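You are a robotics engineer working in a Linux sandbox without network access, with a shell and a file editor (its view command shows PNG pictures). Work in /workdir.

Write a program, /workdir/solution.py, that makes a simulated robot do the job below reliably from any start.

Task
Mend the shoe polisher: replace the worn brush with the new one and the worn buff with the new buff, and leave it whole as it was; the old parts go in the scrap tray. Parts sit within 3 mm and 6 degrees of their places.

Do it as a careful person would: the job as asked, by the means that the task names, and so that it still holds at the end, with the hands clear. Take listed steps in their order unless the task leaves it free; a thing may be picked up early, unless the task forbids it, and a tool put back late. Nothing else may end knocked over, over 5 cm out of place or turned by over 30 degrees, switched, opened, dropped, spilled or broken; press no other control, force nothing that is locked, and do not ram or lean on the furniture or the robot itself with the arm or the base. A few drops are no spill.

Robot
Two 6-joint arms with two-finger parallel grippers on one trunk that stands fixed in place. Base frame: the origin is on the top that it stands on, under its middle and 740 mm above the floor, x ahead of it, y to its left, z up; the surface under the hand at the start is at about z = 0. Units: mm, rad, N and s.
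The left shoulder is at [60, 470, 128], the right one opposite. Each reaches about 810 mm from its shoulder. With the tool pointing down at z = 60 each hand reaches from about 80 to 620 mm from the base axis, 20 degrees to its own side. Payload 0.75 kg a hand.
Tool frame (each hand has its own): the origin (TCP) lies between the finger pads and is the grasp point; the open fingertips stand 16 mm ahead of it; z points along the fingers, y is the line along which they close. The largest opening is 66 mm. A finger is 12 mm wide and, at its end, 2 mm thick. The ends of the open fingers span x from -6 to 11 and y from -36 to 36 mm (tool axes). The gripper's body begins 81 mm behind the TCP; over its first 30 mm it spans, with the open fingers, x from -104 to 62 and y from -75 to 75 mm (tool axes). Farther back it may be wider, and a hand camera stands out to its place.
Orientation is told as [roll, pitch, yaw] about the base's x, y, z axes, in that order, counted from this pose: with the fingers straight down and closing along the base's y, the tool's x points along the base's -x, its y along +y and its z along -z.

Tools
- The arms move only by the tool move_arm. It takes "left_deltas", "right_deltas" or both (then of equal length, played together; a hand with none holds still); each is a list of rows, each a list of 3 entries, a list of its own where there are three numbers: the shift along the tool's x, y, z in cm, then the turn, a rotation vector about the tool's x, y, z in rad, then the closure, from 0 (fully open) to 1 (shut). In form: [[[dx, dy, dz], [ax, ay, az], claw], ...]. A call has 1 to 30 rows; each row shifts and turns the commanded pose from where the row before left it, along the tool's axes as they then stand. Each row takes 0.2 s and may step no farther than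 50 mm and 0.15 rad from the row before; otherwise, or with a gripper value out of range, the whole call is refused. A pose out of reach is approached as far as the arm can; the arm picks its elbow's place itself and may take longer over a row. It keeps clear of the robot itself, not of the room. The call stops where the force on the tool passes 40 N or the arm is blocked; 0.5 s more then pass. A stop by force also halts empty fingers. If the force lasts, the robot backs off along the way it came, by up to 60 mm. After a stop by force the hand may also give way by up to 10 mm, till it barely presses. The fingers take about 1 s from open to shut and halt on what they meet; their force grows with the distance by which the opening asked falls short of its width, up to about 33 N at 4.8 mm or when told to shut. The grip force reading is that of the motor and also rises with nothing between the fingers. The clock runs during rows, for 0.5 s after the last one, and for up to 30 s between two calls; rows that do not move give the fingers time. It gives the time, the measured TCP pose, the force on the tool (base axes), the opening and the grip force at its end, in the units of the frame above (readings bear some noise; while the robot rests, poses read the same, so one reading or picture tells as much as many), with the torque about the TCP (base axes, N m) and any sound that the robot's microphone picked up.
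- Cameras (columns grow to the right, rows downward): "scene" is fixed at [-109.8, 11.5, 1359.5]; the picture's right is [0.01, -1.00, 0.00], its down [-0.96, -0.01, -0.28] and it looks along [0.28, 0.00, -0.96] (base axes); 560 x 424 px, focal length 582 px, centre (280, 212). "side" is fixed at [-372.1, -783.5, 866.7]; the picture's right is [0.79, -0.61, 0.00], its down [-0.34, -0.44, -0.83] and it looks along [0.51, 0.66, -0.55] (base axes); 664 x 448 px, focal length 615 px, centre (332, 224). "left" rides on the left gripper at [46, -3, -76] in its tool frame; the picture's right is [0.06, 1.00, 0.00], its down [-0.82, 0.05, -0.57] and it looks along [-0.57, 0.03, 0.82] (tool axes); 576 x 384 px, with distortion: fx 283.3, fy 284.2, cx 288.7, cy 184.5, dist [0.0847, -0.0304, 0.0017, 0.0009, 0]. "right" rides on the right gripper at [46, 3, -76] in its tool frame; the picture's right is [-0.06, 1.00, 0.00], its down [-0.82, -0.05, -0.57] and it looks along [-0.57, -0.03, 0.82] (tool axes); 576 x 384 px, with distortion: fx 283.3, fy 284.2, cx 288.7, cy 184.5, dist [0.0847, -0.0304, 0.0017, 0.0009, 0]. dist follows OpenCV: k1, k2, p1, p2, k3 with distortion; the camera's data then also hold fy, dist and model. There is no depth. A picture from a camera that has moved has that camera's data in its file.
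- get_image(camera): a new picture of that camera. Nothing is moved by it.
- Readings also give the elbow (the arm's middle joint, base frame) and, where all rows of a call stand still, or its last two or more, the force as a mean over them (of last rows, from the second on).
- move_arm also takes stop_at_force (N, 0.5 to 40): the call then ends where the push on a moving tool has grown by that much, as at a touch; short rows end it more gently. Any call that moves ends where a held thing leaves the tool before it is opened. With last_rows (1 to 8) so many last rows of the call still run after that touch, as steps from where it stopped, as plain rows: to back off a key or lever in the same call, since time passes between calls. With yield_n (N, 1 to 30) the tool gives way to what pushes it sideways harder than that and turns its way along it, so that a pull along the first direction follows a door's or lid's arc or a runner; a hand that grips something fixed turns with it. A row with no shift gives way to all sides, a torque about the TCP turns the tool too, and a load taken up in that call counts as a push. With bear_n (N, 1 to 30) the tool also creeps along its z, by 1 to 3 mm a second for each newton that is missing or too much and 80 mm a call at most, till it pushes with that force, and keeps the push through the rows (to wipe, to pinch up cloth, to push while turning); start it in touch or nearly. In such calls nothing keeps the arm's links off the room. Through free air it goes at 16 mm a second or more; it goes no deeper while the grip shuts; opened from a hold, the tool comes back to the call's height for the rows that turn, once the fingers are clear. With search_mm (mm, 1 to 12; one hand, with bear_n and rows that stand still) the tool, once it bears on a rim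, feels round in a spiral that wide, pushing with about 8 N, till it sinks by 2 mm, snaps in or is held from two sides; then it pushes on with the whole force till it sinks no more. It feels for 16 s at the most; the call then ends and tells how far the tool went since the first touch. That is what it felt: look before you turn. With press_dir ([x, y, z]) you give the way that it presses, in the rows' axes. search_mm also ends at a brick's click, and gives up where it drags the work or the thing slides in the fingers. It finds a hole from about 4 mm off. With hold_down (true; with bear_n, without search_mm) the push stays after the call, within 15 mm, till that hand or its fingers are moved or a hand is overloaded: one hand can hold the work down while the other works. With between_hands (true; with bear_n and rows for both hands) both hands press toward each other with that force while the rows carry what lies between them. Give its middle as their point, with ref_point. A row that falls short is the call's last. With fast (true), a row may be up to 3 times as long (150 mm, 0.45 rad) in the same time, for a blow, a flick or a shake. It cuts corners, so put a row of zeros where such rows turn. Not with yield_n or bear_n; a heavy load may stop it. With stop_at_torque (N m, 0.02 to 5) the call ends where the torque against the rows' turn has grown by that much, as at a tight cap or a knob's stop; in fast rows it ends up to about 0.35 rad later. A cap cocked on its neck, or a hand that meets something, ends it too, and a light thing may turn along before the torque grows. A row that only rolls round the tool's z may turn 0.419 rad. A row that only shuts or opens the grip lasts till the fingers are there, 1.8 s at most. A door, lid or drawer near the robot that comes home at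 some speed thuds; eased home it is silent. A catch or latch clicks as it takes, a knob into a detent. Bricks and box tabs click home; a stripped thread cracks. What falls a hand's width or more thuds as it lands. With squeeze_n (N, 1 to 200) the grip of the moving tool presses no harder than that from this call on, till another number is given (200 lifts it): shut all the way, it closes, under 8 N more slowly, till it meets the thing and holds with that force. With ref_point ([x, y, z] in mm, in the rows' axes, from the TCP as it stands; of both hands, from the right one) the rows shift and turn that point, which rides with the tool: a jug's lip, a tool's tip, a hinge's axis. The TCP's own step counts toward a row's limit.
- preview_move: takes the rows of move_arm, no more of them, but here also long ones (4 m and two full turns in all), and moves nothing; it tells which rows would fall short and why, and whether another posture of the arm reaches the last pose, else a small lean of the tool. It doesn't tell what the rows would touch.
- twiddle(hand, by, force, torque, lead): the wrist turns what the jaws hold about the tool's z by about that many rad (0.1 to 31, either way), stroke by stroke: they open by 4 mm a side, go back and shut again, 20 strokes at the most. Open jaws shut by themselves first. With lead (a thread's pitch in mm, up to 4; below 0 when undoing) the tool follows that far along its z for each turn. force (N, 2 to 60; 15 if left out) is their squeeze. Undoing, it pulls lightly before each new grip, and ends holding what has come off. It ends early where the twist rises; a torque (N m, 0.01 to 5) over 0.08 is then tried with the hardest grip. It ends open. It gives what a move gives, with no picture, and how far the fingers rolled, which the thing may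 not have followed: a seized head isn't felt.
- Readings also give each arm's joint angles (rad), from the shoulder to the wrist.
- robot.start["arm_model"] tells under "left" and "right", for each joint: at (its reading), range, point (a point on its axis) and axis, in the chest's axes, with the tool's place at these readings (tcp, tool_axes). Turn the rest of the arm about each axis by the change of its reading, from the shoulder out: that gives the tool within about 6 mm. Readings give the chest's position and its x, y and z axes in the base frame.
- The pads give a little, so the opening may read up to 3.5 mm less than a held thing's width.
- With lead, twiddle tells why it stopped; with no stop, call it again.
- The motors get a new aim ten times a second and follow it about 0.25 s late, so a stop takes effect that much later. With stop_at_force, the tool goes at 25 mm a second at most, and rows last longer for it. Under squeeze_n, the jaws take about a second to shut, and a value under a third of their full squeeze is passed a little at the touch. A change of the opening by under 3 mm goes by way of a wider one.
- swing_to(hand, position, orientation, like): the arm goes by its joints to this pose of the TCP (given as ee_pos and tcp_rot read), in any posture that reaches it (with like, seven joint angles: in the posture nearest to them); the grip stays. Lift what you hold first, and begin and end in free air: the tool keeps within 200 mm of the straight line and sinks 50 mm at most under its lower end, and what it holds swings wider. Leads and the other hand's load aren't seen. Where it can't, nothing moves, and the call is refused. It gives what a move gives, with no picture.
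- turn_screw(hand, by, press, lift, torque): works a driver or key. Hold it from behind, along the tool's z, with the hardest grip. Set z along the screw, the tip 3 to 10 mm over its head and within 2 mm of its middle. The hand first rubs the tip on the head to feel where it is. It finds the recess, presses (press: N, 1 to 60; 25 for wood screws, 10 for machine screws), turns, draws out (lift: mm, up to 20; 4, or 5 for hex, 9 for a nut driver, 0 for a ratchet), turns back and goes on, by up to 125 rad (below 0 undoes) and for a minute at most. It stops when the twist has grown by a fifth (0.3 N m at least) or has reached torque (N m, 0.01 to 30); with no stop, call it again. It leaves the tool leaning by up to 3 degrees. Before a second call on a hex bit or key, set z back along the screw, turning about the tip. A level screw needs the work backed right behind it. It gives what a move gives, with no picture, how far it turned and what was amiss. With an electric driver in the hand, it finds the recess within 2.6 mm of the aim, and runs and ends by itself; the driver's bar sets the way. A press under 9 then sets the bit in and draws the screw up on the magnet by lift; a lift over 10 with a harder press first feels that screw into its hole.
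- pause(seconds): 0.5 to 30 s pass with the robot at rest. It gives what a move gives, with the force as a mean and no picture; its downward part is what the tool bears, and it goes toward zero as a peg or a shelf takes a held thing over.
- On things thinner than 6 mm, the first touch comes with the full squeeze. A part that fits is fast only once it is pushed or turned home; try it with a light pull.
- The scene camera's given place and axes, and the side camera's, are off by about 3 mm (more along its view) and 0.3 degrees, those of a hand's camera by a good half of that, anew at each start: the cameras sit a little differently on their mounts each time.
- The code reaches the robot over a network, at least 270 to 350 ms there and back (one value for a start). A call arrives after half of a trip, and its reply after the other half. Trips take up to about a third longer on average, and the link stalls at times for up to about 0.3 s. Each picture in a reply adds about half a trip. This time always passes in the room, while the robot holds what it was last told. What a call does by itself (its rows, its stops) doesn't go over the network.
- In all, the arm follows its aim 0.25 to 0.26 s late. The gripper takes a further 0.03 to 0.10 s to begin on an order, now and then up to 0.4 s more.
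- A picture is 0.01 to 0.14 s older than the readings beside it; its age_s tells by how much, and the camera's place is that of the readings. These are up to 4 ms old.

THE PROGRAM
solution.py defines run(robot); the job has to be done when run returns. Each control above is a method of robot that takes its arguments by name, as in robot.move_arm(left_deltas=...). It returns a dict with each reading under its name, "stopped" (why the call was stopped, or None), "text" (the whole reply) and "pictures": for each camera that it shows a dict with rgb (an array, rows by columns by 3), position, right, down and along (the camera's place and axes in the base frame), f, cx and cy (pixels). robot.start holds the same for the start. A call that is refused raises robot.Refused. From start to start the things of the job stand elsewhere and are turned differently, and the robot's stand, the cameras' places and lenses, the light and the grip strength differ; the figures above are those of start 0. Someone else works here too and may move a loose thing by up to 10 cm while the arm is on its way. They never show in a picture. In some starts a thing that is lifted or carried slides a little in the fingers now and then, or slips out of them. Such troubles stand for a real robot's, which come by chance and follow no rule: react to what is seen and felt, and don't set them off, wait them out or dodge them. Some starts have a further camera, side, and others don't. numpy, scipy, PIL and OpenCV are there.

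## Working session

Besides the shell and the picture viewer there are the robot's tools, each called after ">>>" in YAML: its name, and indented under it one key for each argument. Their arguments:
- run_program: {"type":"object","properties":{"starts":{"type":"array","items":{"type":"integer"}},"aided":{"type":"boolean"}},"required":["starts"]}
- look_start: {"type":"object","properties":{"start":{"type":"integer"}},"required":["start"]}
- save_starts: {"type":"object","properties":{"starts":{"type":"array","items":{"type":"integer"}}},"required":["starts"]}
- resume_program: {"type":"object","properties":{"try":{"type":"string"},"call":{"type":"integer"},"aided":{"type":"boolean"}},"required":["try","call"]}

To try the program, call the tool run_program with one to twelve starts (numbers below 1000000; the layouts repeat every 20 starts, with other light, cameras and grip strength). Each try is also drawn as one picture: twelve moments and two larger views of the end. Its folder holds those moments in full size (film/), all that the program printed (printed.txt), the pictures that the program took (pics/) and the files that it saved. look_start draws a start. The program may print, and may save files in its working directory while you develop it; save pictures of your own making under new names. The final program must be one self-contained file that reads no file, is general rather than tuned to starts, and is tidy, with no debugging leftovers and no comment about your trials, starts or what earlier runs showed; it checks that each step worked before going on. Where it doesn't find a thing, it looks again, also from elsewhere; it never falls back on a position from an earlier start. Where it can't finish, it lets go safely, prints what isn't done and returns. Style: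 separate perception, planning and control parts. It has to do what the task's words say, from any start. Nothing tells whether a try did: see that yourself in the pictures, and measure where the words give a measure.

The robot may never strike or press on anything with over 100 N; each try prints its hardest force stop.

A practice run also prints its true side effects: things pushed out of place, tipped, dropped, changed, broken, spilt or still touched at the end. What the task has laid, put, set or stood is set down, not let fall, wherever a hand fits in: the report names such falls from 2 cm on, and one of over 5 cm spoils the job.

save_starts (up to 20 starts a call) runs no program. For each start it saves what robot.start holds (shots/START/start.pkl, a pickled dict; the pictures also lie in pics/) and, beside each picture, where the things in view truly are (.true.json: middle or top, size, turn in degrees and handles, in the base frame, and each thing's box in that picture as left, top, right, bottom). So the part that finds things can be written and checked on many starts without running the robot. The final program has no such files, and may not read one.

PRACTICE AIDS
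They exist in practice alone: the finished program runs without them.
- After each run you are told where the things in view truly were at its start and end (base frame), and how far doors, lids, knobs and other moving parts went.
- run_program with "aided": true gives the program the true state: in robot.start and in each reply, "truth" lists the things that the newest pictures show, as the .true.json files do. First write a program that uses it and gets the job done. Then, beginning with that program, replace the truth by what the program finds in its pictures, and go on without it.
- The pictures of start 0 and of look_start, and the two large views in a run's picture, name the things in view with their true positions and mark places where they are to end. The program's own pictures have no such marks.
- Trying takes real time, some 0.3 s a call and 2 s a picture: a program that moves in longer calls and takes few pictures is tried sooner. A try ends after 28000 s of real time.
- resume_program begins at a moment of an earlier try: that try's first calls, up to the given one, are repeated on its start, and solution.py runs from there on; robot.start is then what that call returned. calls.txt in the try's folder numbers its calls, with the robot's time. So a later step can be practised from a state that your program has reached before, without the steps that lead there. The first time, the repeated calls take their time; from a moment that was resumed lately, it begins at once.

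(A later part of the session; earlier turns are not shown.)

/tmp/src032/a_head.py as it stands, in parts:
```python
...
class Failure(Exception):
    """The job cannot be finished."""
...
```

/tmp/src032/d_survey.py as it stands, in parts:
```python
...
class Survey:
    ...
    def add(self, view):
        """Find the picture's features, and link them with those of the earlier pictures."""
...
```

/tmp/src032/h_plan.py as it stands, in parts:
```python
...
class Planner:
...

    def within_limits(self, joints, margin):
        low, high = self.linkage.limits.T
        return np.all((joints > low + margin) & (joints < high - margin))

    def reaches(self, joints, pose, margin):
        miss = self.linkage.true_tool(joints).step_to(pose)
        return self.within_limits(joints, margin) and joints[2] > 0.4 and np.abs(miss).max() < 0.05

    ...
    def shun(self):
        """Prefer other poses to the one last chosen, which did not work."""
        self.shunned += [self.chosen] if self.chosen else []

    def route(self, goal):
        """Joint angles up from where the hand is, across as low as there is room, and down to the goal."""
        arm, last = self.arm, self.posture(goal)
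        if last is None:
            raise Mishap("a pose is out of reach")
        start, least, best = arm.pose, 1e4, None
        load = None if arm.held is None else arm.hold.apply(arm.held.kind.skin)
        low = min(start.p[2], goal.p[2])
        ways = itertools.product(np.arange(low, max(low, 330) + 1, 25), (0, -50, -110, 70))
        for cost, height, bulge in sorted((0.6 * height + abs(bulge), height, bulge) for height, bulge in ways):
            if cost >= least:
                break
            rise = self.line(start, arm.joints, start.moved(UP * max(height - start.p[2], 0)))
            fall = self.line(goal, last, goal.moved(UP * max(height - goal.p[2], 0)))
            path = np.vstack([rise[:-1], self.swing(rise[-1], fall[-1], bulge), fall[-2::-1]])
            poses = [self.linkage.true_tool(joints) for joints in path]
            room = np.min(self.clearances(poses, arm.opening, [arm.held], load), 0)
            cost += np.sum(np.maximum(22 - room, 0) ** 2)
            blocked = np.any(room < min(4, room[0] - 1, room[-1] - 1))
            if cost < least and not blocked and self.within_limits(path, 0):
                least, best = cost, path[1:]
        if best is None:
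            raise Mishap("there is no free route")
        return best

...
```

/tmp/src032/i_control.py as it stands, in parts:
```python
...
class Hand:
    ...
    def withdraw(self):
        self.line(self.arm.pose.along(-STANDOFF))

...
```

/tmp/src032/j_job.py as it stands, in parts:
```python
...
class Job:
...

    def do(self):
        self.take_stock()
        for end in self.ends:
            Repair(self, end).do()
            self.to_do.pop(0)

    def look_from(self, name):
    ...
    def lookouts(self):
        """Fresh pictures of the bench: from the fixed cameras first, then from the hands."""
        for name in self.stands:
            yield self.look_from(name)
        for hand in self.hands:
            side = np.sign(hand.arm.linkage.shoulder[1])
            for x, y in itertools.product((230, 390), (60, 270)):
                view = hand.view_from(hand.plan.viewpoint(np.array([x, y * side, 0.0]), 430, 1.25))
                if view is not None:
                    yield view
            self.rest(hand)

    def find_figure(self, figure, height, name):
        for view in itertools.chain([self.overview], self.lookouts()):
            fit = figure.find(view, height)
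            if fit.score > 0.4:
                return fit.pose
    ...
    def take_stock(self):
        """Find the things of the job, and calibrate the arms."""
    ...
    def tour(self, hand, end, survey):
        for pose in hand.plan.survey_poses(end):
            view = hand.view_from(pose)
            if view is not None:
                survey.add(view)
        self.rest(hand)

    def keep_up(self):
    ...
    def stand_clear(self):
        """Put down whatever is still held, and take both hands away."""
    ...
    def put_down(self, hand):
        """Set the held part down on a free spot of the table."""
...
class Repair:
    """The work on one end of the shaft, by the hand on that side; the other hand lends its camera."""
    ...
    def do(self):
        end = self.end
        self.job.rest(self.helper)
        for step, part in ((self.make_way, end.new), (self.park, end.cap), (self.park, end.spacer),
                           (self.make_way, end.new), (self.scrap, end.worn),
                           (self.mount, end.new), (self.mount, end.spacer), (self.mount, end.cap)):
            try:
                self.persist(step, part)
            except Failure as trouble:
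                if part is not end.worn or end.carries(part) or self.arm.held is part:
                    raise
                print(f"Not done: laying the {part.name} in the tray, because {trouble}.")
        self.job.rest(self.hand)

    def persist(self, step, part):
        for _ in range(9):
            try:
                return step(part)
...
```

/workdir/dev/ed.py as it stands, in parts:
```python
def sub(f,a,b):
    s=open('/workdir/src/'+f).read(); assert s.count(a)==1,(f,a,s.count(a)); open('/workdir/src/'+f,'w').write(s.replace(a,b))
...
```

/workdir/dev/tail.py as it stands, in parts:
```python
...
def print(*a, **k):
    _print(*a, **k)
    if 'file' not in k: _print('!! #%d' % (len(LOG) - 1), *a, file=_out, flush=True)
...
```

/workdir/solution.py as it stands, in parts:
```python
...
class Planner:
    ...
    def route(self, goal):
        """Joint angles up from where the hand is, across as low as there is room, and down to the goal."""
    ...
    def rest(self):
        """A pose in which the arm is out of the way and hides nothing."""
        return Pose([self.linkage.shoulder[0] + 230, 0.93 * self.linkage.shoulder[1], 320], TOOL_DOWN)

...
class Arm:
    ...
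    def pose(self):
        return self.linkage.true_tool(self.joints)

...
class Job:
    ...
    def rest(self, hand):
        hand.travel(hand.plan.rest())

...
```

View /workdir/runs/032_start905114/film.png

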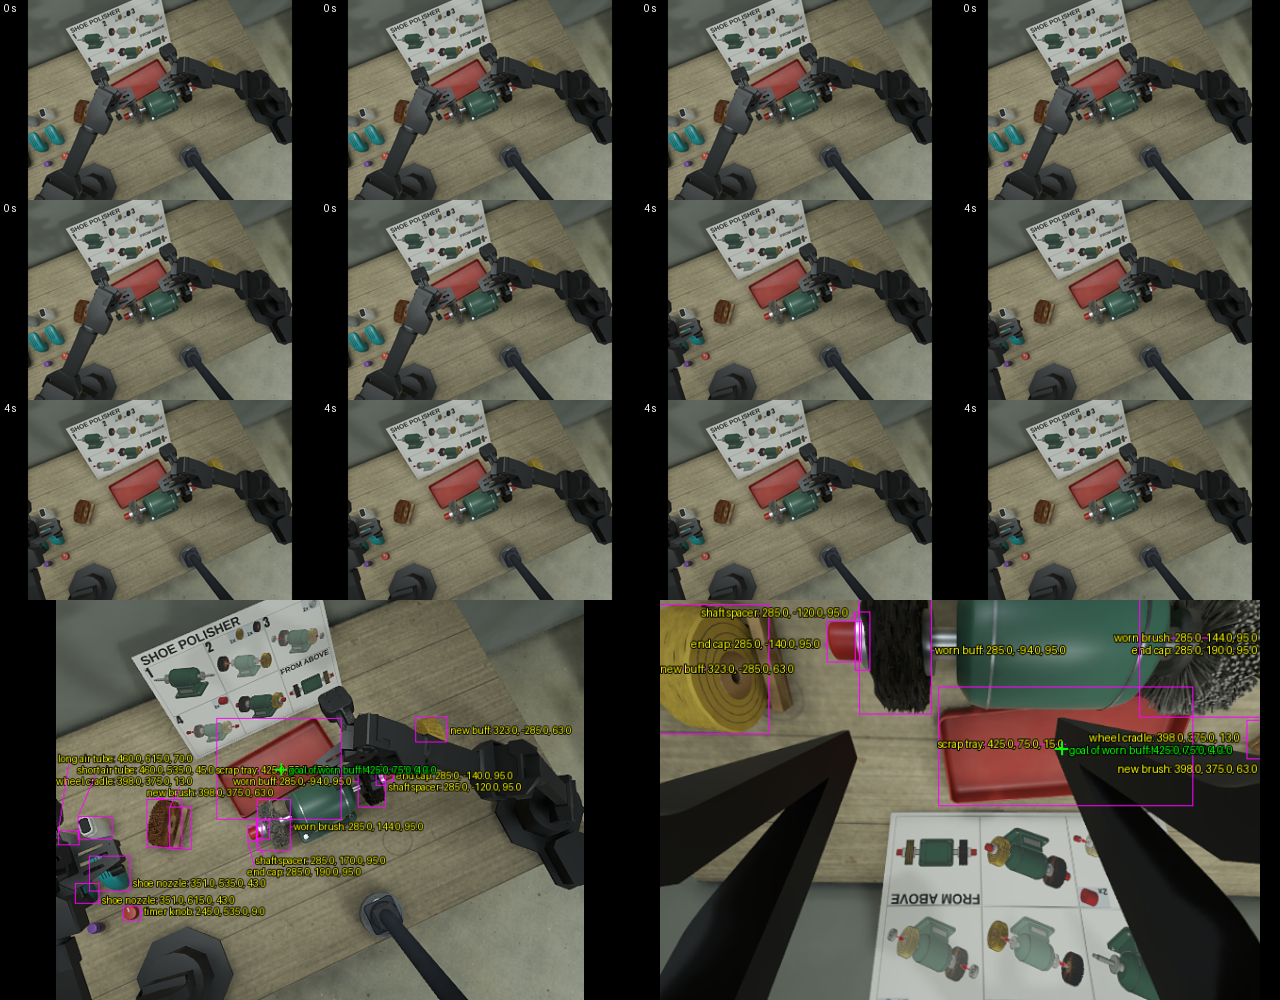

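```bash
cd /workdir && python3 - <<'E'
import pickle, numpy as np
s=pickle.load(open('shots/905114/start.pkl','rb'))
for k,v in s.items():
    if k not in('pictures','text','arm_model'): print(k,v)
for side in('left','right'):
    print(side)
    m=s['arm_model'][side]
    for j in (m['joints'] if isinstance(m,dict) and 'joints' in m else [m]): print(j)
E
grep -n "class Linkage" -A110 src/b_view.py src/d_survey.py src/a_head.py | cut -d- -f3- | head -150; ls shots | head -50
```

```text
stopped None
time 0.0
left_ee_pos [292.7, 199.8, 298.0]
left_tcp_rot [0.015, 0.014, -0.003]
left_contact_force [0.2, 0.4, -1.0]
left_moment [0.03, 0.0, 0.0]
left_grip_width 66.0
left_gripper_force 0.1
left_joint angles [0.86, 0.033, 0.0, 1.295, 0.0, 1.834, 0.857]
left_elbow [106.1, 417.2, 426.0]
right_ee_pos [283.5, -49.4, 296.4]
right_tcp_rot [-0.018, 0.01, 0.007]
right_contact_force [-0.1, -0.1, 0.8]
right_moment [0.03, -0.02, 0.01]
right_grip_width 66.0
right_gripper_force 0.1
right_joint angles [1.082, 0.67, 0.0, 0.298, 0.002, 2.194, 1.075]
right_elbow [169.1, -264.0, 325.9]
chest position [0.0, -0.1, 128.0]
chest axes [[1.0, -0.0002, 0.0], [0.0002, 1.0, 0.0], [0.0, 0.0, 1.0]]
left
{'at': [0.85992, 0.03403, 0.0, 1.29416, 0.00052, 1.83504, 0.85643], 'range': [[-3.05433, 3.05433], [-1.81514, 1.22173], [0.0, 0.0], [0.03491, 3.10669], [-3.05433, 3.05433], [-1.8326, 2.19911], [-3.05433, 3.05433]], 'point': [[60.0, 470.0, -48.0], [60.0, 470.0, 0.0], [60.0, 470.0, 0.0], [105.5, 417.2, 297.8], [232.2, 270.1, 345.9], [295.5, 196.5, 369.9], [294.0, 198.2, 265.2]], 'axis': [[0.0, 0.0, -1.0], [0.7577, 0.6526, 0.0], [0.0, 0.0, 0.0], [0.7577, 0.6526, 0.0], [-0.6334, 0.7355, -0.2403], [0.7578, 0.6525, -0.0005], [0.0144, -0.016, 0.9998]], 'slides': [False, False, False, False, False, False, False],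 'tcp': [292.7, 199.7, 170.2], 'tool_axes': [[-0.9999, 0.0026, 0.0137], [0.0029, 0.9999, 0.016], [-0.0136, 0.016, -0.9998]]}
right
{'at': [1.0821, 0.67021, 0.0, 0.29845, 0.00175, 2.19336, 1.07477], 'range': [[-3.05433, 3.05433], [-1.81514, 1.22173], [0.0, 0.0], [0.03491, 3.10669], [-3.05433, 3.05433], [-1.8326, 2.19911], [-3.05433, 3.05433]], 'point': [[60.0, -470.0, -48.0], [60.0, -470.0, 0.0], [60.0, -470.0, 0.0], [169.4, -264.3, 198.2], [246.8, -118.8, 311.5], [285.4, -46.0, 368.1], [284.3, -47.8, 263.4]], 'axis': [[0.0, 0.0, 1.0], [-0.8829, 0.4695, 0.0], [0.0, 0.0, 0.0], [-0.8829, 0.4695, 0.0], [0.3869, 0.7276, 0.5665], [-0.8834, 0.4686, 0.0014], [-0.0107, -0.0172, -0.9998]], 'slides': [False, False, False, False, False, False, False], 'tcp': [283.4, -49.4, 168.4], 'tool_axes': [[-0.9999, -0.0074, 0.0101], [-0.0076, 0.9998, -0.0171], [-0.0099, -0.0172, -0.9998]]}
src/a_head.py:173:class Linkage:
    """An arm's joints and camera, with the errors of its readings.

    errors: shift and turn of the arm's foot, offsets of the six joints, shift and turn of
    the camera on its mount.  Joint angles are always those that the motors read.
    """

    spread = np.array([5.0] * 3 + [0.008] * 3 + [0.012] * 3 + [0.06] * 3 + [1.8] * 3 + [0.003] * 3)

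    def __init__(self, start, side):
        model = start["arm_model"][side]
        chest = Pose(start["chest position"], nearest_axes(start["chest axes"]))
        self.moving = [i for i, (low, high) in enumerate(model["range"]) if high > low]
        self.zero = np.array(model["at"])[self.moving]
        self.limits = np.array(model["range"])[self.moving]
        self.points = chest.apply(np.array(model["point"])[self.moving])
        self.axes = np.array([chest.R @ unit(model["axis"][i]) for i in self.moving])
        self.tool = chest * Pose(model["tcp"], nearest_axes(model["tool_axes"]))
        self.mount = tool_reading(start, side).inverse() * camera_reading(start["pictures"][side])
        self.shoulder = self.points[1]
        self.errors = np.zeros(18)

    def unfold(self, joints):
        """The tool's pose as it is read, and the joints' places and axes."""
        R, shift = np.eye(3), np.zeros(3)
        points, axes = np.empty((6, 3)), np.empty((6, 3))
        for i, angle in enumerate(joints - self.zero):
            points[i], axes[i] = R @ self.points[i] + shift, R @ self.axes[i]
            R = R @ turn(self.axes[i] * angle)
            shift = points[i] - R @ self.points[i]
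        return Pose(shift, R) * self.tool, points, axes

    def solve(self, reading, joints):
        """The joint angles, next to the given ones, at which the tool reads so."""
        scale = np.array([1, 1, 1, 200, 200, 200.0])
        for _ in range(40):
            tool, points, axes = self.unfold(joints)
            miss = tool.step_to(reading) * scale
            if miss @ miss < 1e-4:
                break
            rates = np.hstack([np.cross(axes, tool.p - points), axes]) * scale
            step = np.linalg.solve(rates @ rates.T + np.eye(6), rates @ miss)
            joints = joints + step / max(1.0, np.abs(step).max() / 0.3)
        return joints

    def _foot(self, errors):
        R = turn(errors[3:6])
        return Pose(errors[:3] + self.shoulder - R @ self.shoulder, R)

    def true_tool(self, joints, errors=None):
        errors = self.errors if errors is None else errors
        return self._foot(errors) * self.unfold(joints + errors[6:12])[0]

    def true_camera(self, joints, errors):
        return self.true_tool(joints, errors) * self.mount.nudged(errors[12:])

    def joints_for(self, pose, joints):
        """The joint angles, next to the given ones, that put the tool truly at this pose."""
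        offsets = self.errors[6:12]
        return self.solve(self._foot(self.errors).inverse() * pose, joints + offsets) - offsets


class Stand:
    """A fixed camera, with the errors of its given place."""

    spread = np.array([3.5] * 3 + [0.005] * 3)

    def __init__(self, picture):
        self.given = camera_reading(picture)
        self.errors = np.zeros(6)

    def true_camera(self, joints, errors):
        return self.given.nudged(errors)


0
1
10
11
12
13
14
15
16
17
18
19
2
3
4
5
6
7
8
9
905114
```

```bash
cd /workdir && cat src/i_control.py
```

```text
# =============================================================================
# Control
# =============================================================================
PLAY = np.array([5.4, 8.7, 8.1, 2.5, 2.0, 4.8]) * 1e-3
"""How far friction leaves each moving joint behind its aim."""


class Arm:
    """Moves one arm by its joint angles, making up for their play and for the sag of the tool."""

    def __init__(self, robot, side):
        self.robot, self.side = robot, side
        self.linkage = Linkage(robot.start, side)
        self.closure, self.held, self.hold = 0.0, None, None
        self.aim, self.sag = tool_reading(robot.start, side), np.zeros(6)
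        self._read(robot.start)

    @property
    def pose(self):
        return self.linkage.true_tool(self.joints)

    def _read(self, reply):
        self.reading = tool_reading(reply, self.side)
        angles = np.array(reply[self.side + "_joint angles"])[self.linkage.moving]
        self.joints = self.linkage.solve(self.reading, angles)
        self.opening = reply[self.side + "_grip_width"]
        self.force = np.array(reply[self.side + "_contact_force"])
        self.heard = str(reply.get("heard") or "")

    def _send(self, aims, closure=None, **options):
        """Command these tool poses in turn, then the closure; tell whether the call ran to its end."""
        rows, passed = [], [self.aim]
        for aim in aims:
            span = passed[-1].step_to(aim)
            count = int(max(np.linalg.norm(span[:3]) / 45, np.linalg.norm(span[3:]) / 0.135)) + 1
            for _ in range(count):
                shift, spin = span.reshape(2, 3) @ passed[-1].R / count
                rows.append([(shift / 10).tolist(), spin.tolist(), self.closure])
                passed.append(passed[-1].nudged(span / count))
        if closure is not None:
            self.closure = closure
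            rows.append([[0, 0, 0], [0, 0, 0], closure])
        self.aim, stopped = passed[-1], None
        while rows and not stopped:
            reply = self.robot.move_arm(**{self.side + "_deltas": rows[:30]}, **options)
            rows, stopped = rows[30:], reply["stopped"]
            self._read(reply)
        if stopped:
            self.aim = nearest_on(passed, self.reading.p) if "row's line" in stopped else self.reading
        self._follow_load()
        return not stopped

    def _follow_load(self):
        part = self.held
        if part is not None:
            part.pose = self.pose * self.hold
            if self.opening < 0.5 * part.kind.width:
                self.held, part.lost, part.dropped = None, True, True
                raise Mishap(f"the {part.name} slipped out of the fingers")

    def follow(self, path, free=True, **options):
        """Go through these joint angles; free says that nothing is touched on the way."""
        aims, way, passed = [], np.zeros(6), self.joints
        for joints, coming in zip(path, [*path[1:], path[-1]]):
            moves = np.abs(coming - passed) > 0.001
            way, passed = np.where(moves, np.sign(coming - passed), way), np.where(moves, joints, passed)
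            aims.append(self.linkage.unfold(joints + PLAY * way)[0].nudged(self.sag))
        gain = 0.95 if np.abs(path - self.joints).max() > 0.2 else 0.6
        if not self._send(aims, **options) or (free and np.linalg.norm(self.force) > 16):
            return False
        if free:
            self.sag += gain * self.reading.step_to(self.linkage.unfold(path[-1])[0])
            self.sag[:3] /= max(1, np.linalg.norm(self.sag[:3]) / 15)
            if np.linalg.norm(self.sag[3:]) > 0.04:  # too much for a sag: the robot has changed the aim
                self.aim, self.sag = self.aim.nudged(-self.sag), np.zeros(6)
        return True

    def grip(self, opening):
        """Stop pressing on whatever is touched, then move the fingers."""
        self._send([self.reading.nudged(self.sag)], float(np.clip(1 - opening / 66, 0, 1)))

    def feel_in(self, direction):
        """Press this way, feel round for a hole and push into it; tell whether one was found."""
        start = self.reading
        self._send([self.aim], bear_n=10, search_mm=3, press_dir=(direction @ self.pose.R).tolist())
        self.aim = self.reading
        return (self.reading.p - start.p) @ direction > 8

    def look(self):
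        picture = self.robot.get_image(camera=self.side)["pictures"][self.side]
        return View(picture, self.linkage, self.joints, self.opening)


class Hand:
    """An arm with its planner: the moves from which the job is made."""

    def __init__(self, room, arm, other):
        self.arm, self.plan, self.gape = arm, Planner(room, arm, other), 66.0

    def miss(self, goal):
        return self.arm.pose.apart(goal)

    def travel(self, goal):
        """Go to a pose in free air, round whatever stands between."""
        if goal is None:
            raise Mishap("no pose was found that the arm can take")
        if self.miss(goal) < 4:
            return
        path = self.plan.route(goal)
        if not (self.arm.follow(path) and self.miss(goal) < 40 and self.settle(goal, 8)):
            reached = np.abs(path - self.arm.joints).max(1).argmin()
            self.arm.follow(path[max(reached - 4, 0):reached + 1][::-1], free=False)
            raise Mishap("the arm was held up on its way")

    def view_from(self, pose):
        """A picture from this tool pose, or None if the arm cannot get there."""
        try:
            self.travel(pose)
        except Mishap:
            return None
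        return self.arm.look()

    def line(self, goal, step=20.0, limit=None, free=True):
        """Go straight; with a limit, stop where the push grows by that many newtons."""
        path = self.plan.line(self.arm.pose, self.arm.joints, goal, step)[1:]
        return len(path) == 0 or self.arm.follow(path, free, **({"stop_at_force": limit} if limit else {}))

    def settle(self, goal, tolerance):
        """Correct the pose a few times; tell whether it is then within the tolerance."""
        for _ in range(3):
            if self.miss(goal) > tolerance:
                self.line(goal)
        return self.miss(goal) <= tolerance

    def approach(self, goal, limit):
        """Go straight and exactly to a pose close to something; tell whether the way was free."""
        if not (self.line(goal.towards(self.arm.pose, 0.2), 5, limit) and self.line(goal, 4, limit)):
            return False
        return self.settle(goal, 1.0) or self.miss(goal) < 4

    def press(self, direction, force):
        """Press this way, step by step, until something snaps in or bears that force."""
        start = self.arm.pose
        for depth in np.arange(4, 20, 2):
            self.line(start.moved(direction * depth), free=False)
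            if "snap" in self.arm.heard or -self.arm.force @ direction > force:
                return

    def enter_bore(self, tool):
        """Dip at places round this pose until the fingertip sinks into the bore, which it only just fits."""
        for aside in (0, -1, 1, -2, 2, -0.5, 0.5):
            aim = tool.moved(tool.R[:, 0] * aside)
            self.settle(aim.along(-10), 0.7)
            self.line(aim.along(2), 2, limit=8, free=False)
            if tool.local(self.arm.pose.p)[2] > -0.8:
                return True
        return False

    def close_on(self, part, tool):
        """From its standoff, put the fingers round a part and shut them."""
        arm, standoff, by_bore = self.arm, self.arm.pose, lies_flat(part)
        self.gape = opening_for(part)
        if self.enter_bore(tool) if by_bore else self.approach(tool, 15):
            arm.grip(0)
            if -4 < arm.opening - (WHEEL.radius - 2 if by_bore else part.kind.width) < 2:
                arm.held, arm.hold = part, arm.pose.inverse() * regular(part.pose, arm.pose)
                arm.hold.p[1] *= by_bore
                return
            arm.grip(self.gape)
        self.line(standoff, free=False)
        raise Mishap(f"the fingers did not get hold of the {part.name}")

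    def take_from(self, other):
        """Take a wheel out of the other hand, by its faces."""
        part = other.arm.held
        self.travel(self.plan.rest())
        self.arm.grip(66)
        other.travel(other.plan.offering())
        tool = self.plan.takeover(part)
        self.travel(tool and tool.along(-STANDOFF))
        self.close_on(part, tool)
        other.let_go()
        other.withdraw()

    def let_go(self, opening=None):
        self.arm.held = None
        self.arm.grip(opening or self.gape)

    def withdraw(self):
        self.line(self.arm.pose.along(-STANDOFF))

    def set_down(self, tool, floor):
        """Bring the tool to about this pose, and lower it until the ground, at this height, bears the part."""
        arm, start = self.arm, self.arm.pose

        def gap(pose):
            held = pose * arm.hold
            return held.p[2] - arm.held.kind.depth_below(held) - floor

        tool = tool.moved(-UP * gap(tool))
        self.line(tool.moved(UP * 10), 5, limit=8)
        self.line(tool.moved(-UP), 2, limit=8, free=False)
        if gap(arm.pose) > 8:
            self.line(start, free=False)
            raise Mishap(f"something lies under the {arm.held.name}")
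```

```bash
cd /workdir && cat > dev/startroute.py <<'E'
"""Offline: plan the first moves (both hands to rest) for all saved starts."""
import sys, glob, pickle, numpy as np
sys.path.insert(0,'/workdir')
import solution as S
np.set_printoptions(precision=3, suppress=True, linewidth=150)
class R: pass
names = sys.argv[1:] or sorted((d.split('/')[-2] for d in glob.glob('shots/*/start.pkl')), key=int)
for n in names:
    r=R(); r.start=pickle.load(open(f'shots/{n}/start.pkl','rb'))
    job=S.Job(r); out=[]
    for hand in job.hands:
        try:
            path=hand.plan.route(hand.plan.rest()); j0=hand.arm.joints
            lo,hi=hand.arm.linkage.limits.T
            out.append(f"{hand.arm.side} ok n={len(path)} p={hand.arm.pose.p.round()} elbow={j0[2]:.3f} bend={j0[4]:.4f} margin={min((path-lo).min(),(hi-path).min()):.4f}")
            hand.arm.joints=path[-1]
        except S.Mishap as m:
            out.append(f"{hand.arm.side} FAIL {m} {hand.arm.joints} {hand.arm.linkage.limits[:,1]}")
    print(n,' | '.join(out))
E
python3 dev/startroute.py
```

```text
0 left ok n=14 p=[298. 193. 299.] elbow=1.258 bend=1.8405 margin=0.3209 | right ok n=18 p=[280. -66. 297.] elbow=0.606 bend=2.0560 margin=0.1530
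1 left ok n=18 p=[259. 129. 298.] elbow=1.105 bend=1.8795 margin=0.3196 | right ok n=18 p=[278. -76. 297.] elbow=0.718 bend=2.0116 margin=0.1949
2 left ok n=18 p=[257. 133. 299.] elbow=1.132 bend=1.8714 margin=0.3201 | right ok n=18 p=[272. -95. 297.] elbow=0.882 bend=1.9499 margin=0.2531
3 left ok n=19 p=[284.  54. 297.] elbow=0.410 bend=2.1419 margin=0.0711 | right ok n=14 p=[ 288. -207.  333.] elbow=1.161 bend=1.9570 margin=0.2477
4 left ok n=15 p=[310. 172. 326.] elbow=0.988 bend=1.9838 margin=0.2224 | right ok n=18 p=[277. -81. 297.] elbow=0.759 bend=1.9948 margin=0.2108
5 left ok n=14 p=[294. 198. 299.] elbow=1.281 bend=1.8375 margin=0.3207 | right ok n=18 p=[274. -88. 297.] elbow=0.827 bend=1.9683 margin=0.2358
6 left ok n=18 p=[276.  88. 297.] elbow=0.825 bend=1.9706 margin=0.2336 | right ok n=18 p=[ 266. -112.  298.] elbow=1.005 bend=1.9063 margin=0.2944
7 left ok n=18 p=[266. 113. 298.] elbow=1.005 bend=1.9098 margin=0.2910 | right ok n=18 p=[280. -69. 297.] elbow=0.639 bend=2.0423 margin=0.1659
8 left ok n=15 p=[309. 173. 298.] elbow=1.144 bend=1.8696 margin=0.3210 | right ok n=20 p=[284. -50. 297.] elbow=0.291 bend=2.1966 margin=0.0184
9 left ok n=4 p=[300. 471. 324.] elbow=1.588 bend=1.9023 margin=0.3028 | right ok n=11 p=[ 313. -278.  326.] elbow=1.331 bend=1.9069 margin=0.2948
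10 left ok n=19 p=[283.  57. 297.] elbow=0.465 bend=2.1186 margin=0.0932 | right ok n=11 p=[ 314. -276.  300.] elbow=1.442 bend=1.8148 margin=0.3210
11 left ok n=11 p=[312. 279. 299.] elbow=1.456 bend=1.8122 margin=0.3207 | right ok n=4 p=[ 301. -470.  324.] elbow=1.587 bend=1.9025 margin=0.3027
12 left ok n=7 p=[397. 470. 292.] elbow=1.409 bend=1.7965 margin=0.3215 | right ok n=11 p=[ 320. -270.  299.] elbow=1.413 bend=1.8153 margin=0.3213
13 left ok n=18 p=[281.  66. 297.] elbow=0.593 bend=2.0641 margin=0.1453 | right ok n=14 p=[ 299. -190.  299.] elbow=1.242 bend=1.8427 margin=0.3205
14 left ok n=15 p=[308. 174. 298.] elbow=1.154 bend=1.8664 margin=0.3207 | right ok n=4 p=[ 300. -470.  324.] elbow=1.589 bend=1.9034 margin=0.3020
15 left ok n=15 p=[306. 178. 298.] elbow=1.177 bend=1.8602 margin=0.3210 | right ok n=18 p=[277. -78. 297.] elbow=0.741 bend=2.0023 margin=0.2037
16 left ok n=14 p=[284. 212. 331.] elbow=1.200 bend=1.9439 margin=0.2598 | right ok n=18 p=[278. -74. 297.] elbow=0.691 bend=2.0234 margin=0.1837
17 left ok n=18 p=[266. 113. 298.] elbow=1.002 bend=1.9112 margin=0.2898 | right ok n=18 p=[ 263. -120.  298.] elbow=1.055 bend=1.8922 margin=0.3077
18 left ok n=7 p=[396. 472. 291.] elbow=1.412 bend=1.7933 margin=0.3206 | right ok n=14 p=[ 295. -195.  298.] elbow=1.272 bend=1.8381 margin=0.3208
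19 left ok n=18 p=[277.  82. 297.] elbow=0.765 bend=1.9931 margin=0.2123 | right ok n=14 p=[ 296. -194.  298.] elbow=1.266 bend=1.8395 margin=0.3203
905114 left ok n=14 p=[293. 200. 298.] elbow=1.297 bend=1.8335 margin=0.3207 | right FAIL there is no free route [1.082 0.68  0.28  0.001 2.203 1.075] [3.054 1.222 3.107 3.054 2.199 3.054]
```

```bash
cd /workdir && grep -n "within_limits" src/*.py dev/*.py; grep -n "stand_clear\|\.rest(" src/*.py dev/*.py; python3 - <<'E'
import sys
sys.path.insert(0,'dev')
from ed import sub
f='src/h_plan.py'
sub(f,'''    def within_limits(self, joints, margin):
        low, high = self.linkage.limits.T
        return np.all((joints > low + margin) & (joints < high - margin))
''','''    def leeway(self, joints):
        """How near the joints come to their limits; below zero, how far they go beyond."""
        low, high = self.linkage.limits.T
        return np.minimum(joints - low, high - joints).min()
''')
sub(f,"return self.within_limits(joints, margin) and joints[2] > 0.4","return self.leeway(joints) > margin and joints[2] > 0.4")
sub(f,"if cost < least and not blocked and self.within_limits(path, 0):","if cost < least and not blocked and self.leeway(path) >= min(self.leeway(arm.joints), 0):")
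f='src/j_job.py'
sub(f,'''    def do(self):
        self.take_stock()
        for end in self.ends:
            Repair(self, end).do()
''','''    def do(self):
        self.take_stock()
        for end in self.ends:
            self.stand_clear()
            Repair(self, end).do()
''')
sub(f,'''                    yield view
            self.rest(hand)
''','''                    yield view
            self.stand_clear()
''')
sub(f,'''        for hand in self.hands:
            self.rest(hand)
        self.overview =''','''        self.stand_clear()
        self.overview =''')
sub(f,'''                survey.add(view)
        self.rest(hand)
''','''                survey.add(view)
        self.stand_clear()
''')
sub(f,'''        for hand in self.hands:
            for _ in range(3):
                try:
                    if hand.arm.held is not None:
                        self.put_down(hand)
                    self.rest(hand)
                    break
                except Mishap as mishap:
                    print(f"The {hand.arm.side} hand is not yet clear: {mishap}.")
                    hand.plan.shun()
                    hand.withdraw()
''','''        waiting = self.hands
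        for attempt in range(4):
            waiting = [hand for hand in waiting if not self.clear(hand, attempt > 0)]
        if waiting:
            raise Failure(f"the {waiting[0].arm.side} hand cannot get to its rest")

    def clear(self, hand, back_off):
        """Try once to empty a hand and bring it to its rest; tell whether that worked."""
        try:
            if back_off:
                hand.withdraw()
            if hand.arm.held is not None:
                self.put_down(hand)
            self.rest(hand)
        except Mishap as mishap:
            print(f"The {hand.arm.side} hand is not yet clear: {mishap}.")
            hand.plan.shun()
            return False
        return True
''')
sub(f,'''        end = self.end
        self.job.rest(self.helper)
        for step, part in''','''        end = self.end
        for step, part in''')
sub(f,'''because {trouble}.")
        self.job.rest(self.hand)

''','''because {trouble}.")

''')
sub(f,'''because {trouble}.")
    job.stand_clear()
''','''because {trouble}.")
    try:
        job.stand_clear()
    except (Failure, robot.Refused) as trouble:
        print(f"Not done: taking the hands away, because {trouble}.")
''')
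E
bash dev/build.sh; diff -r /tmp/src032 src | grep -v pycache | head -150; python3 dev/startroute.py 905114 8 3
```

```text
src/h_plan.py:189:    def within_limits(self, joints, margin):
src/h_plan.py:195:        return self.within_limits(joints, margin) and joints[2] > 0.4 and np.abs(miss).max() < 0.05
src/h_plan.py:250:            if cost < least and not blocked and self.within_limits(path, 0):
src/i_control.py:178:        self.travel(self.plan.rest())
src/j_job.py:31:        hand.travel(hand.plan.rest())
src/j_job.py:43:            self.rest(hand)
src/j_job.py:56:            self.rest(hand)
src/j_job.py:97:        self.rest(hand)
src/j_job.py:108:    def stand_clear(self):
src/j_job.py:115:                    self.rest(hand)
src/j_job.py:180:        self.job.rest(self.helper)
src/j_job.py:190:        self.job.rest(self.hand)
src/j_job.py:352:            self.job.rest(self.hand)
src/j_job.py:439:        self.job.rest(self.helper)
src/j_job.py:478:    job.stand_clear()
dev/mock.py:39:    for h in job.hands: job.rest(h)
dev/s1.py:20:    hand.line(arm.pose.moved(out), 6, free=False); hand.line(arm.pose.along(-20).moved(UP * 35)); job.rest(hand); part.pose = Pose(truth_of(job, part.name)['centre'], np.eye(3))
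dev/s1.py:36:        hand.line(z0, 3, 8, free=False); arm.grip(opening); hand.withdraw(); job.rest(hand)
dev/s2.py:31:    job.stand_clear()
dev/s3.py:35:    job.stand_clear()
dev/s5.py:22:    job.stand_clear()
dev/startroute.py:13:            path=hand.plan.route(hand.plan.rest()); j0=hand.arm.joints
2127 solution.py
905114 left ok n=14 p=[293. 200. 298.] elbow=1.297 bend=1.8335 margin=0.3207 | right FAIL there is no free route [1.082 0.68  0.28  0.001 2.203 1.075] [3.054 1.222 3.107 3.054 2.199 3.054]
8 left ok n=15 p=[309. 173. 298.] elbow=1.144 bend=1.8696 margin=0.3210 | right ok n=20 p=[284. -50. 297.] elbow=0.291 bend=2.1966 margin=0.0184
3 left ok n=19 p=[284.  54. 297.] elbow=0.410 bend=2.1419 margin=0.0711 | right ok n=14 p=[ 288. -207.  333.] elbow=1.161 bend=1.9570 margin=0.2477Traceback (most recent call last):
  File "<stdin>", line 5, in <module>
  File "/workdir/dev/ed.py", line 2, in sub
    s=open('/workdir/src/'+f).read(); assert s.count(a)==1,(f,a,s.count(a)); open('/workdir/src/'+f,'w').write(s.replace(a,b))
      ~~~~^^^^^^^^^^^^^^^^^^^
FileNotFoundError: [Errno 2] No such file or directory: '/workdir/src/src/h_plan.py'
```

>>> save_starts:
  starts: [1001,2102,3203,4304,5405,6506,7607,8708,9809,10910,12011,13112,14213,15314,16415,17516,18617,19718,20819,21920]

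```text
shots/1001: start.pkl, pics/000_scene.true.json, pics/000_right.true.json, pics/000_left.true.json, pics/000_side.true.json
shots/2102: start.pkl, pics/000_scene.true.json, pics/000_right.true.json, pics/000_left.true.json, pics/000_side.true.json
shots/3203: start.pkl, pics/000_scene.true.json, pics/000_right.true.json, pics/000_left.true.json, pics/000_side.true.json
shots/4304: start.pkl, pics/000_scene.true.json, pics/000_right.true.json, pics/000_left.true.json, pics/000_side.true.json
shots/5405: start.pkl, pics/000_scene.true.json, pics/000_right.true.json, pics/000_left.true.json, pics/000_side.true.json
shots/6506: start.pkl, pics/000_scene.true.json, pics/000_right.true.json, pics/000_left.true.json, pics/000_side.true.json
shots/7607: start.pkl, pics/000_scene.true.json, pics/000_right.true.json, pics/000_left.true.json, pics/000_side.true.json
shots/8708: start.pkl, pics/000_scene.true.json, pics/000_right.true.json, pics/000_left.true.json, pics/000_side.true.json
shots/9809: start.pkl, pics/000_scene.true.json, pics/000_right.true.json, pics/000_left.true.json, pics/000_side.true.json
shots/10910: start.pkl, pics/000_scene.true.json, pics/000_right.true.json, pics/000_left.true.json, pics/000_side.true.json
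shots/12011: start.pkl, pics/000_scene.true.json, pics/000_right.true.json, pics/000_left.true.json, pics/000_side.true.json
shots/13112: start.pkl, pics/000_scene.true.json, pics/000_right.true.json, pics/000_left.true.json, pics/000_side.true.json
shots/14213: start.pkl, pics/000_scene.true.json, pics/000_right.true.json, pics/000_left.true.json, pics/000_side.true.json
shots/15314: start.pkl, pics/000_scene.true.json, pics/000_right.true.json, pics/000_left.true.json, pics/000_side.true.json
shots/16415: start.pkl, pics/000_scene.true.json, pics/000_right.true.json, pics/000_left.true.json, pics/000_side.true.json
shots/17516: start.pkl, pics/000_scene.true.json, pics/000_right.true.json, pics/000_left.true.json, pics/000_side.true.json
shots/18617: start.pkl, pics/000_scene.true.json, pics/000_right.true.json, pics/000_left.true.json, pics/000_side.true.json
shots/19718: start.pkl, pics/000_scene.true.json, pics/000_right.true.json, pics/000_left.true.json, pics/000_side.true.json
shots/20819: start.pkl, pics/000_scene.true.json, pics/000_right.true.json, pics/000_left.true.json, pics/000_side.true.json
shots/21920: start.pkl, pics/000_scene.true.json, pics/000_right.true.json, pics/000_left.true.json, pics/000_side.true.json
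```

>>> save_starts:
  starts: [101001,202102,303203,404304,505405,606506,707607,808708,909809,110910,212011,313112,414213,515314,616415,717516,818617,919718,120819,221920]

```text
shots/101001: start.pkl, pics/000_scene.true.json, pics/000_right.true.json, pics/000_left.true.json, pics/000_side.true.json
shots/202102: start.pkl, pics/000_scene.true.json, pics/000_right.true.json, pics/000_left.true.json, pics/000_side.true.json
shots/303203: start.pkl, pics/000_scene.true.json, pics/000_right.true.json, pics/000_left.true.json, pics/000_side.true.json
shots/404304: start.pkl, pics/000_scene.true.json, pics/000_right.true.json, pics/000_left.true.json, pics/000_side.true.json
shots/505405: start.pkl, pics/000_scene.true.json, pics/000_right.true.json, pics/000_left.true.json, pics/000_side.true.json
shots/606506: start.pkl, pics/000_scene.true.json, pics/000_right.true.json, pics/000_left.true.json, pics/000_side.true.json
shots/707607: start.pkl, pics/000_scene.true.json, pics/000_right.true.json, pics/000_left.true.json, pics/000_side.true.json
shots/808708: start.pkl, pics/000_scene.true.json, pics/000_right.true.json, pics/000_left.true.json, pics/000_side.true.json
shots/909809: start.pkl, pics/000_scene.true.json, pics/000_right.true.json, pics/000_left.true.json, pics/000_side.true.json
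shots/110910: start.pkl, pics/000_scene.true.json, pics/000_right.true.json, pics/000_left.true.json, pics/000_side.true.json
shots/212011: start.pkl, pics/000_scene.true.json, pics/000_right.true.json, pics/000_left.true.json, pics/000_side.true.json
shots/313112: start.pkl, pics/000_scene.true.json, pics/000_right.true.json, pics/000_left.true.json, pics/000_side.true.json
shots/414213: start.pkl, pics/000_scene.true.json, pics/000_right.true.json, pics/000_left.true.json, pics/000_side.true.json
shots/515314: start.pkl, pics/000_scene.true.json, pics/000_right.true.json, pics/000_left.true.json, pics/000_side.true.json
shots/616415: start.pkl, pics/000_scene.true.json, pics/000_right.true.json, pics/000_left.true.json, pics/000_side.true.json
shots/717516: start.pkl, pics/000_scene.true.json, pics/000_right.true.json, pics/000_left.true.json, pics/000_side.true.json
shots/818617: start.pkl, pics/000_scene.true.json, pics/000_right.true.json, pics/000_left.true.json, pics/000_side.true.json
shots/919718: start.pkl, pics/000_scene.true.json, pics/000_right.true.json, pics/000_left.true.json, pics/000_side.true.json
shots/120819: start.pkl, pics/000_scene.true.json, pics/000_right.true.json, pics/000_left.true.json, pics/000_side.true.json
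shots/221920: start.pkl, pics/000_scene.true.json, pics/000_right.true.json, pics/000_left.true.json, pics/000_side.true.json
```

```bash
cd /workdir && python3 - <<'E'
import sys
sys.path.insert(0,'dev')
from ed import sub
f='h_plan.py'
sub(f,'''    def within_limits(self, joints, margin):
        low, high = self.linkage.limits.T
        return np.all((joints > low + margin) & (joints < high - margin))
''','''    def leeway(self, joints):
        """How near the joints come to their limits; below zero, how far they go beyond."""
        low, high = self.linkage.limits.T
        return np.minimum(joints - low, high - joints).min()
''')
sub(f,"return self.within_limits(joints, margin) and joints[2] > 0.4","return self.leeway(joints) > margin and joints[2] > 0.4")
sub(f,"if cost < least and not blocked and self.within_limits(path, 0):","if cost < least and not blocked and self.leeway(path) >= min(self.leeway(path[0]), 0):")
f='j_job.py'
sub(f,'''    def do(self):
        self.take_stock()
        for end in self.ends:
            Repair(self, end).do()
''','''    def do(self):
        self.take_stock()
        for end in self.ends:
            self.stand_clear()
            Repair(self, end).do()
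''')
sub(f,'''                    yield view
            self.rest(hand)
''','''                    yield view
            self.stand_clear()
''')
sub(f,'''        for hand in self.hands:
            self.rest(hand)
        self.overview =''','''        self.stand_clear()
        self.overview =''')
sub(f,'''                survey.add(view)
        self.rest(hand)
''','''                survey.add(view)
        self.stand_clear()
''')
sub(f,'''        for hand in self.hands:
            for _ in range(3):
                try:
                    if hand.arm.held is not None:
                        self.put_down(hand)
                    self.rest(hand)
                    break
                except Mishap as mishap:
                    print(f"The {hand.arm.side} hand is not yet clear: {mishap}.")
                    hand.plan.shun()
                    hand.withdraw()
''','''        waiting = self.hands
        for attempt in range(4):
            waiting = [hand for hand in waiting if not self.clear(hand, attempt > 0)]
        if waiting:
            raise Failure(f"the {waiting[0].arm.side} hand cannot get to its rest")

    def clear(self, hand, back_off):
        """Try once to empty a hand and bring it to its rest; tell whether that worked."""
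        try:
            if back_off:
                hand.withdraw()
            if hand.arm.held is not None:
                self.put_down(hand)
            self.rest(hand)
        except Mishap as mishap:
            print(f"The {hand.arm.side} hand is not yet clear: {mishap}.")
            hand.plan.shun()
            return False
        return True
''')
sub(f,'''        end = self.end
        self.job.rest(self.helper)
        for step, part in''','''        end = self.end
        for step, part in''')
sub(f,'''because {trouble}.")
        self.job.rest(self.hand)

''','''because {trouble}.")

''')
sub(f,'''because {trouble}.")
    job.stand_clear()
''','''because {trouble}.")
    try:
        job.stand_clear()
    except (Failure, robot.Refused) as trouble:
        print(f"Not done: taking the hands away, because {trouble}.")
''')
E
bash dev/build.sh; python3 dev/startroute.py > /tmp/sr.txt; grep -c . /tmp/sr.txt; grep FAIL /tmp/sr.txt; grep 905114 /tmp/sr.txt; python3 - <<'E'
import re
v=[(float(b),l.split()[0]) for l in open('/tmp/sr.txt') for b in re.findall(r'bend=([\d.]+)',l)]
print(sorted(v)[-8:])
import numpy as np
g=[]
for l in open('/tmp/sr.txt'):
    p=[np.array(list(map(float,x.split()))) for x in re.findall(r'p=\[([^\]]*)\]',l)]
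    g.append((round(np.linalg.norm(p[0]-p[1])),l.split()[0]))
print(sorted(g)[:8])
E
```

```text
2137 solution.py
61
905114 left ok n=14 p=[293. 200. 298.] elbow=1.297 bend=1.8335 margin=0.3207 | right ok n=20 p=[283. -49. 296.] elbow=0.280 bend=2.2033 margin=0.0121
[(2.0867, '303203'), (2.1186, '10'), (2.1243, '919718'), (2.139, '515314'), (2.1419, '3'), (2.1568, '313112'), (2.1966, '8'), (2.2033, '905114')]
[(183, '7'), (192, '120819'), (192, '6506'), (197, '2102'), (199, '606506'), (200, '6'), (206, '1'), (206, '7607')]
```

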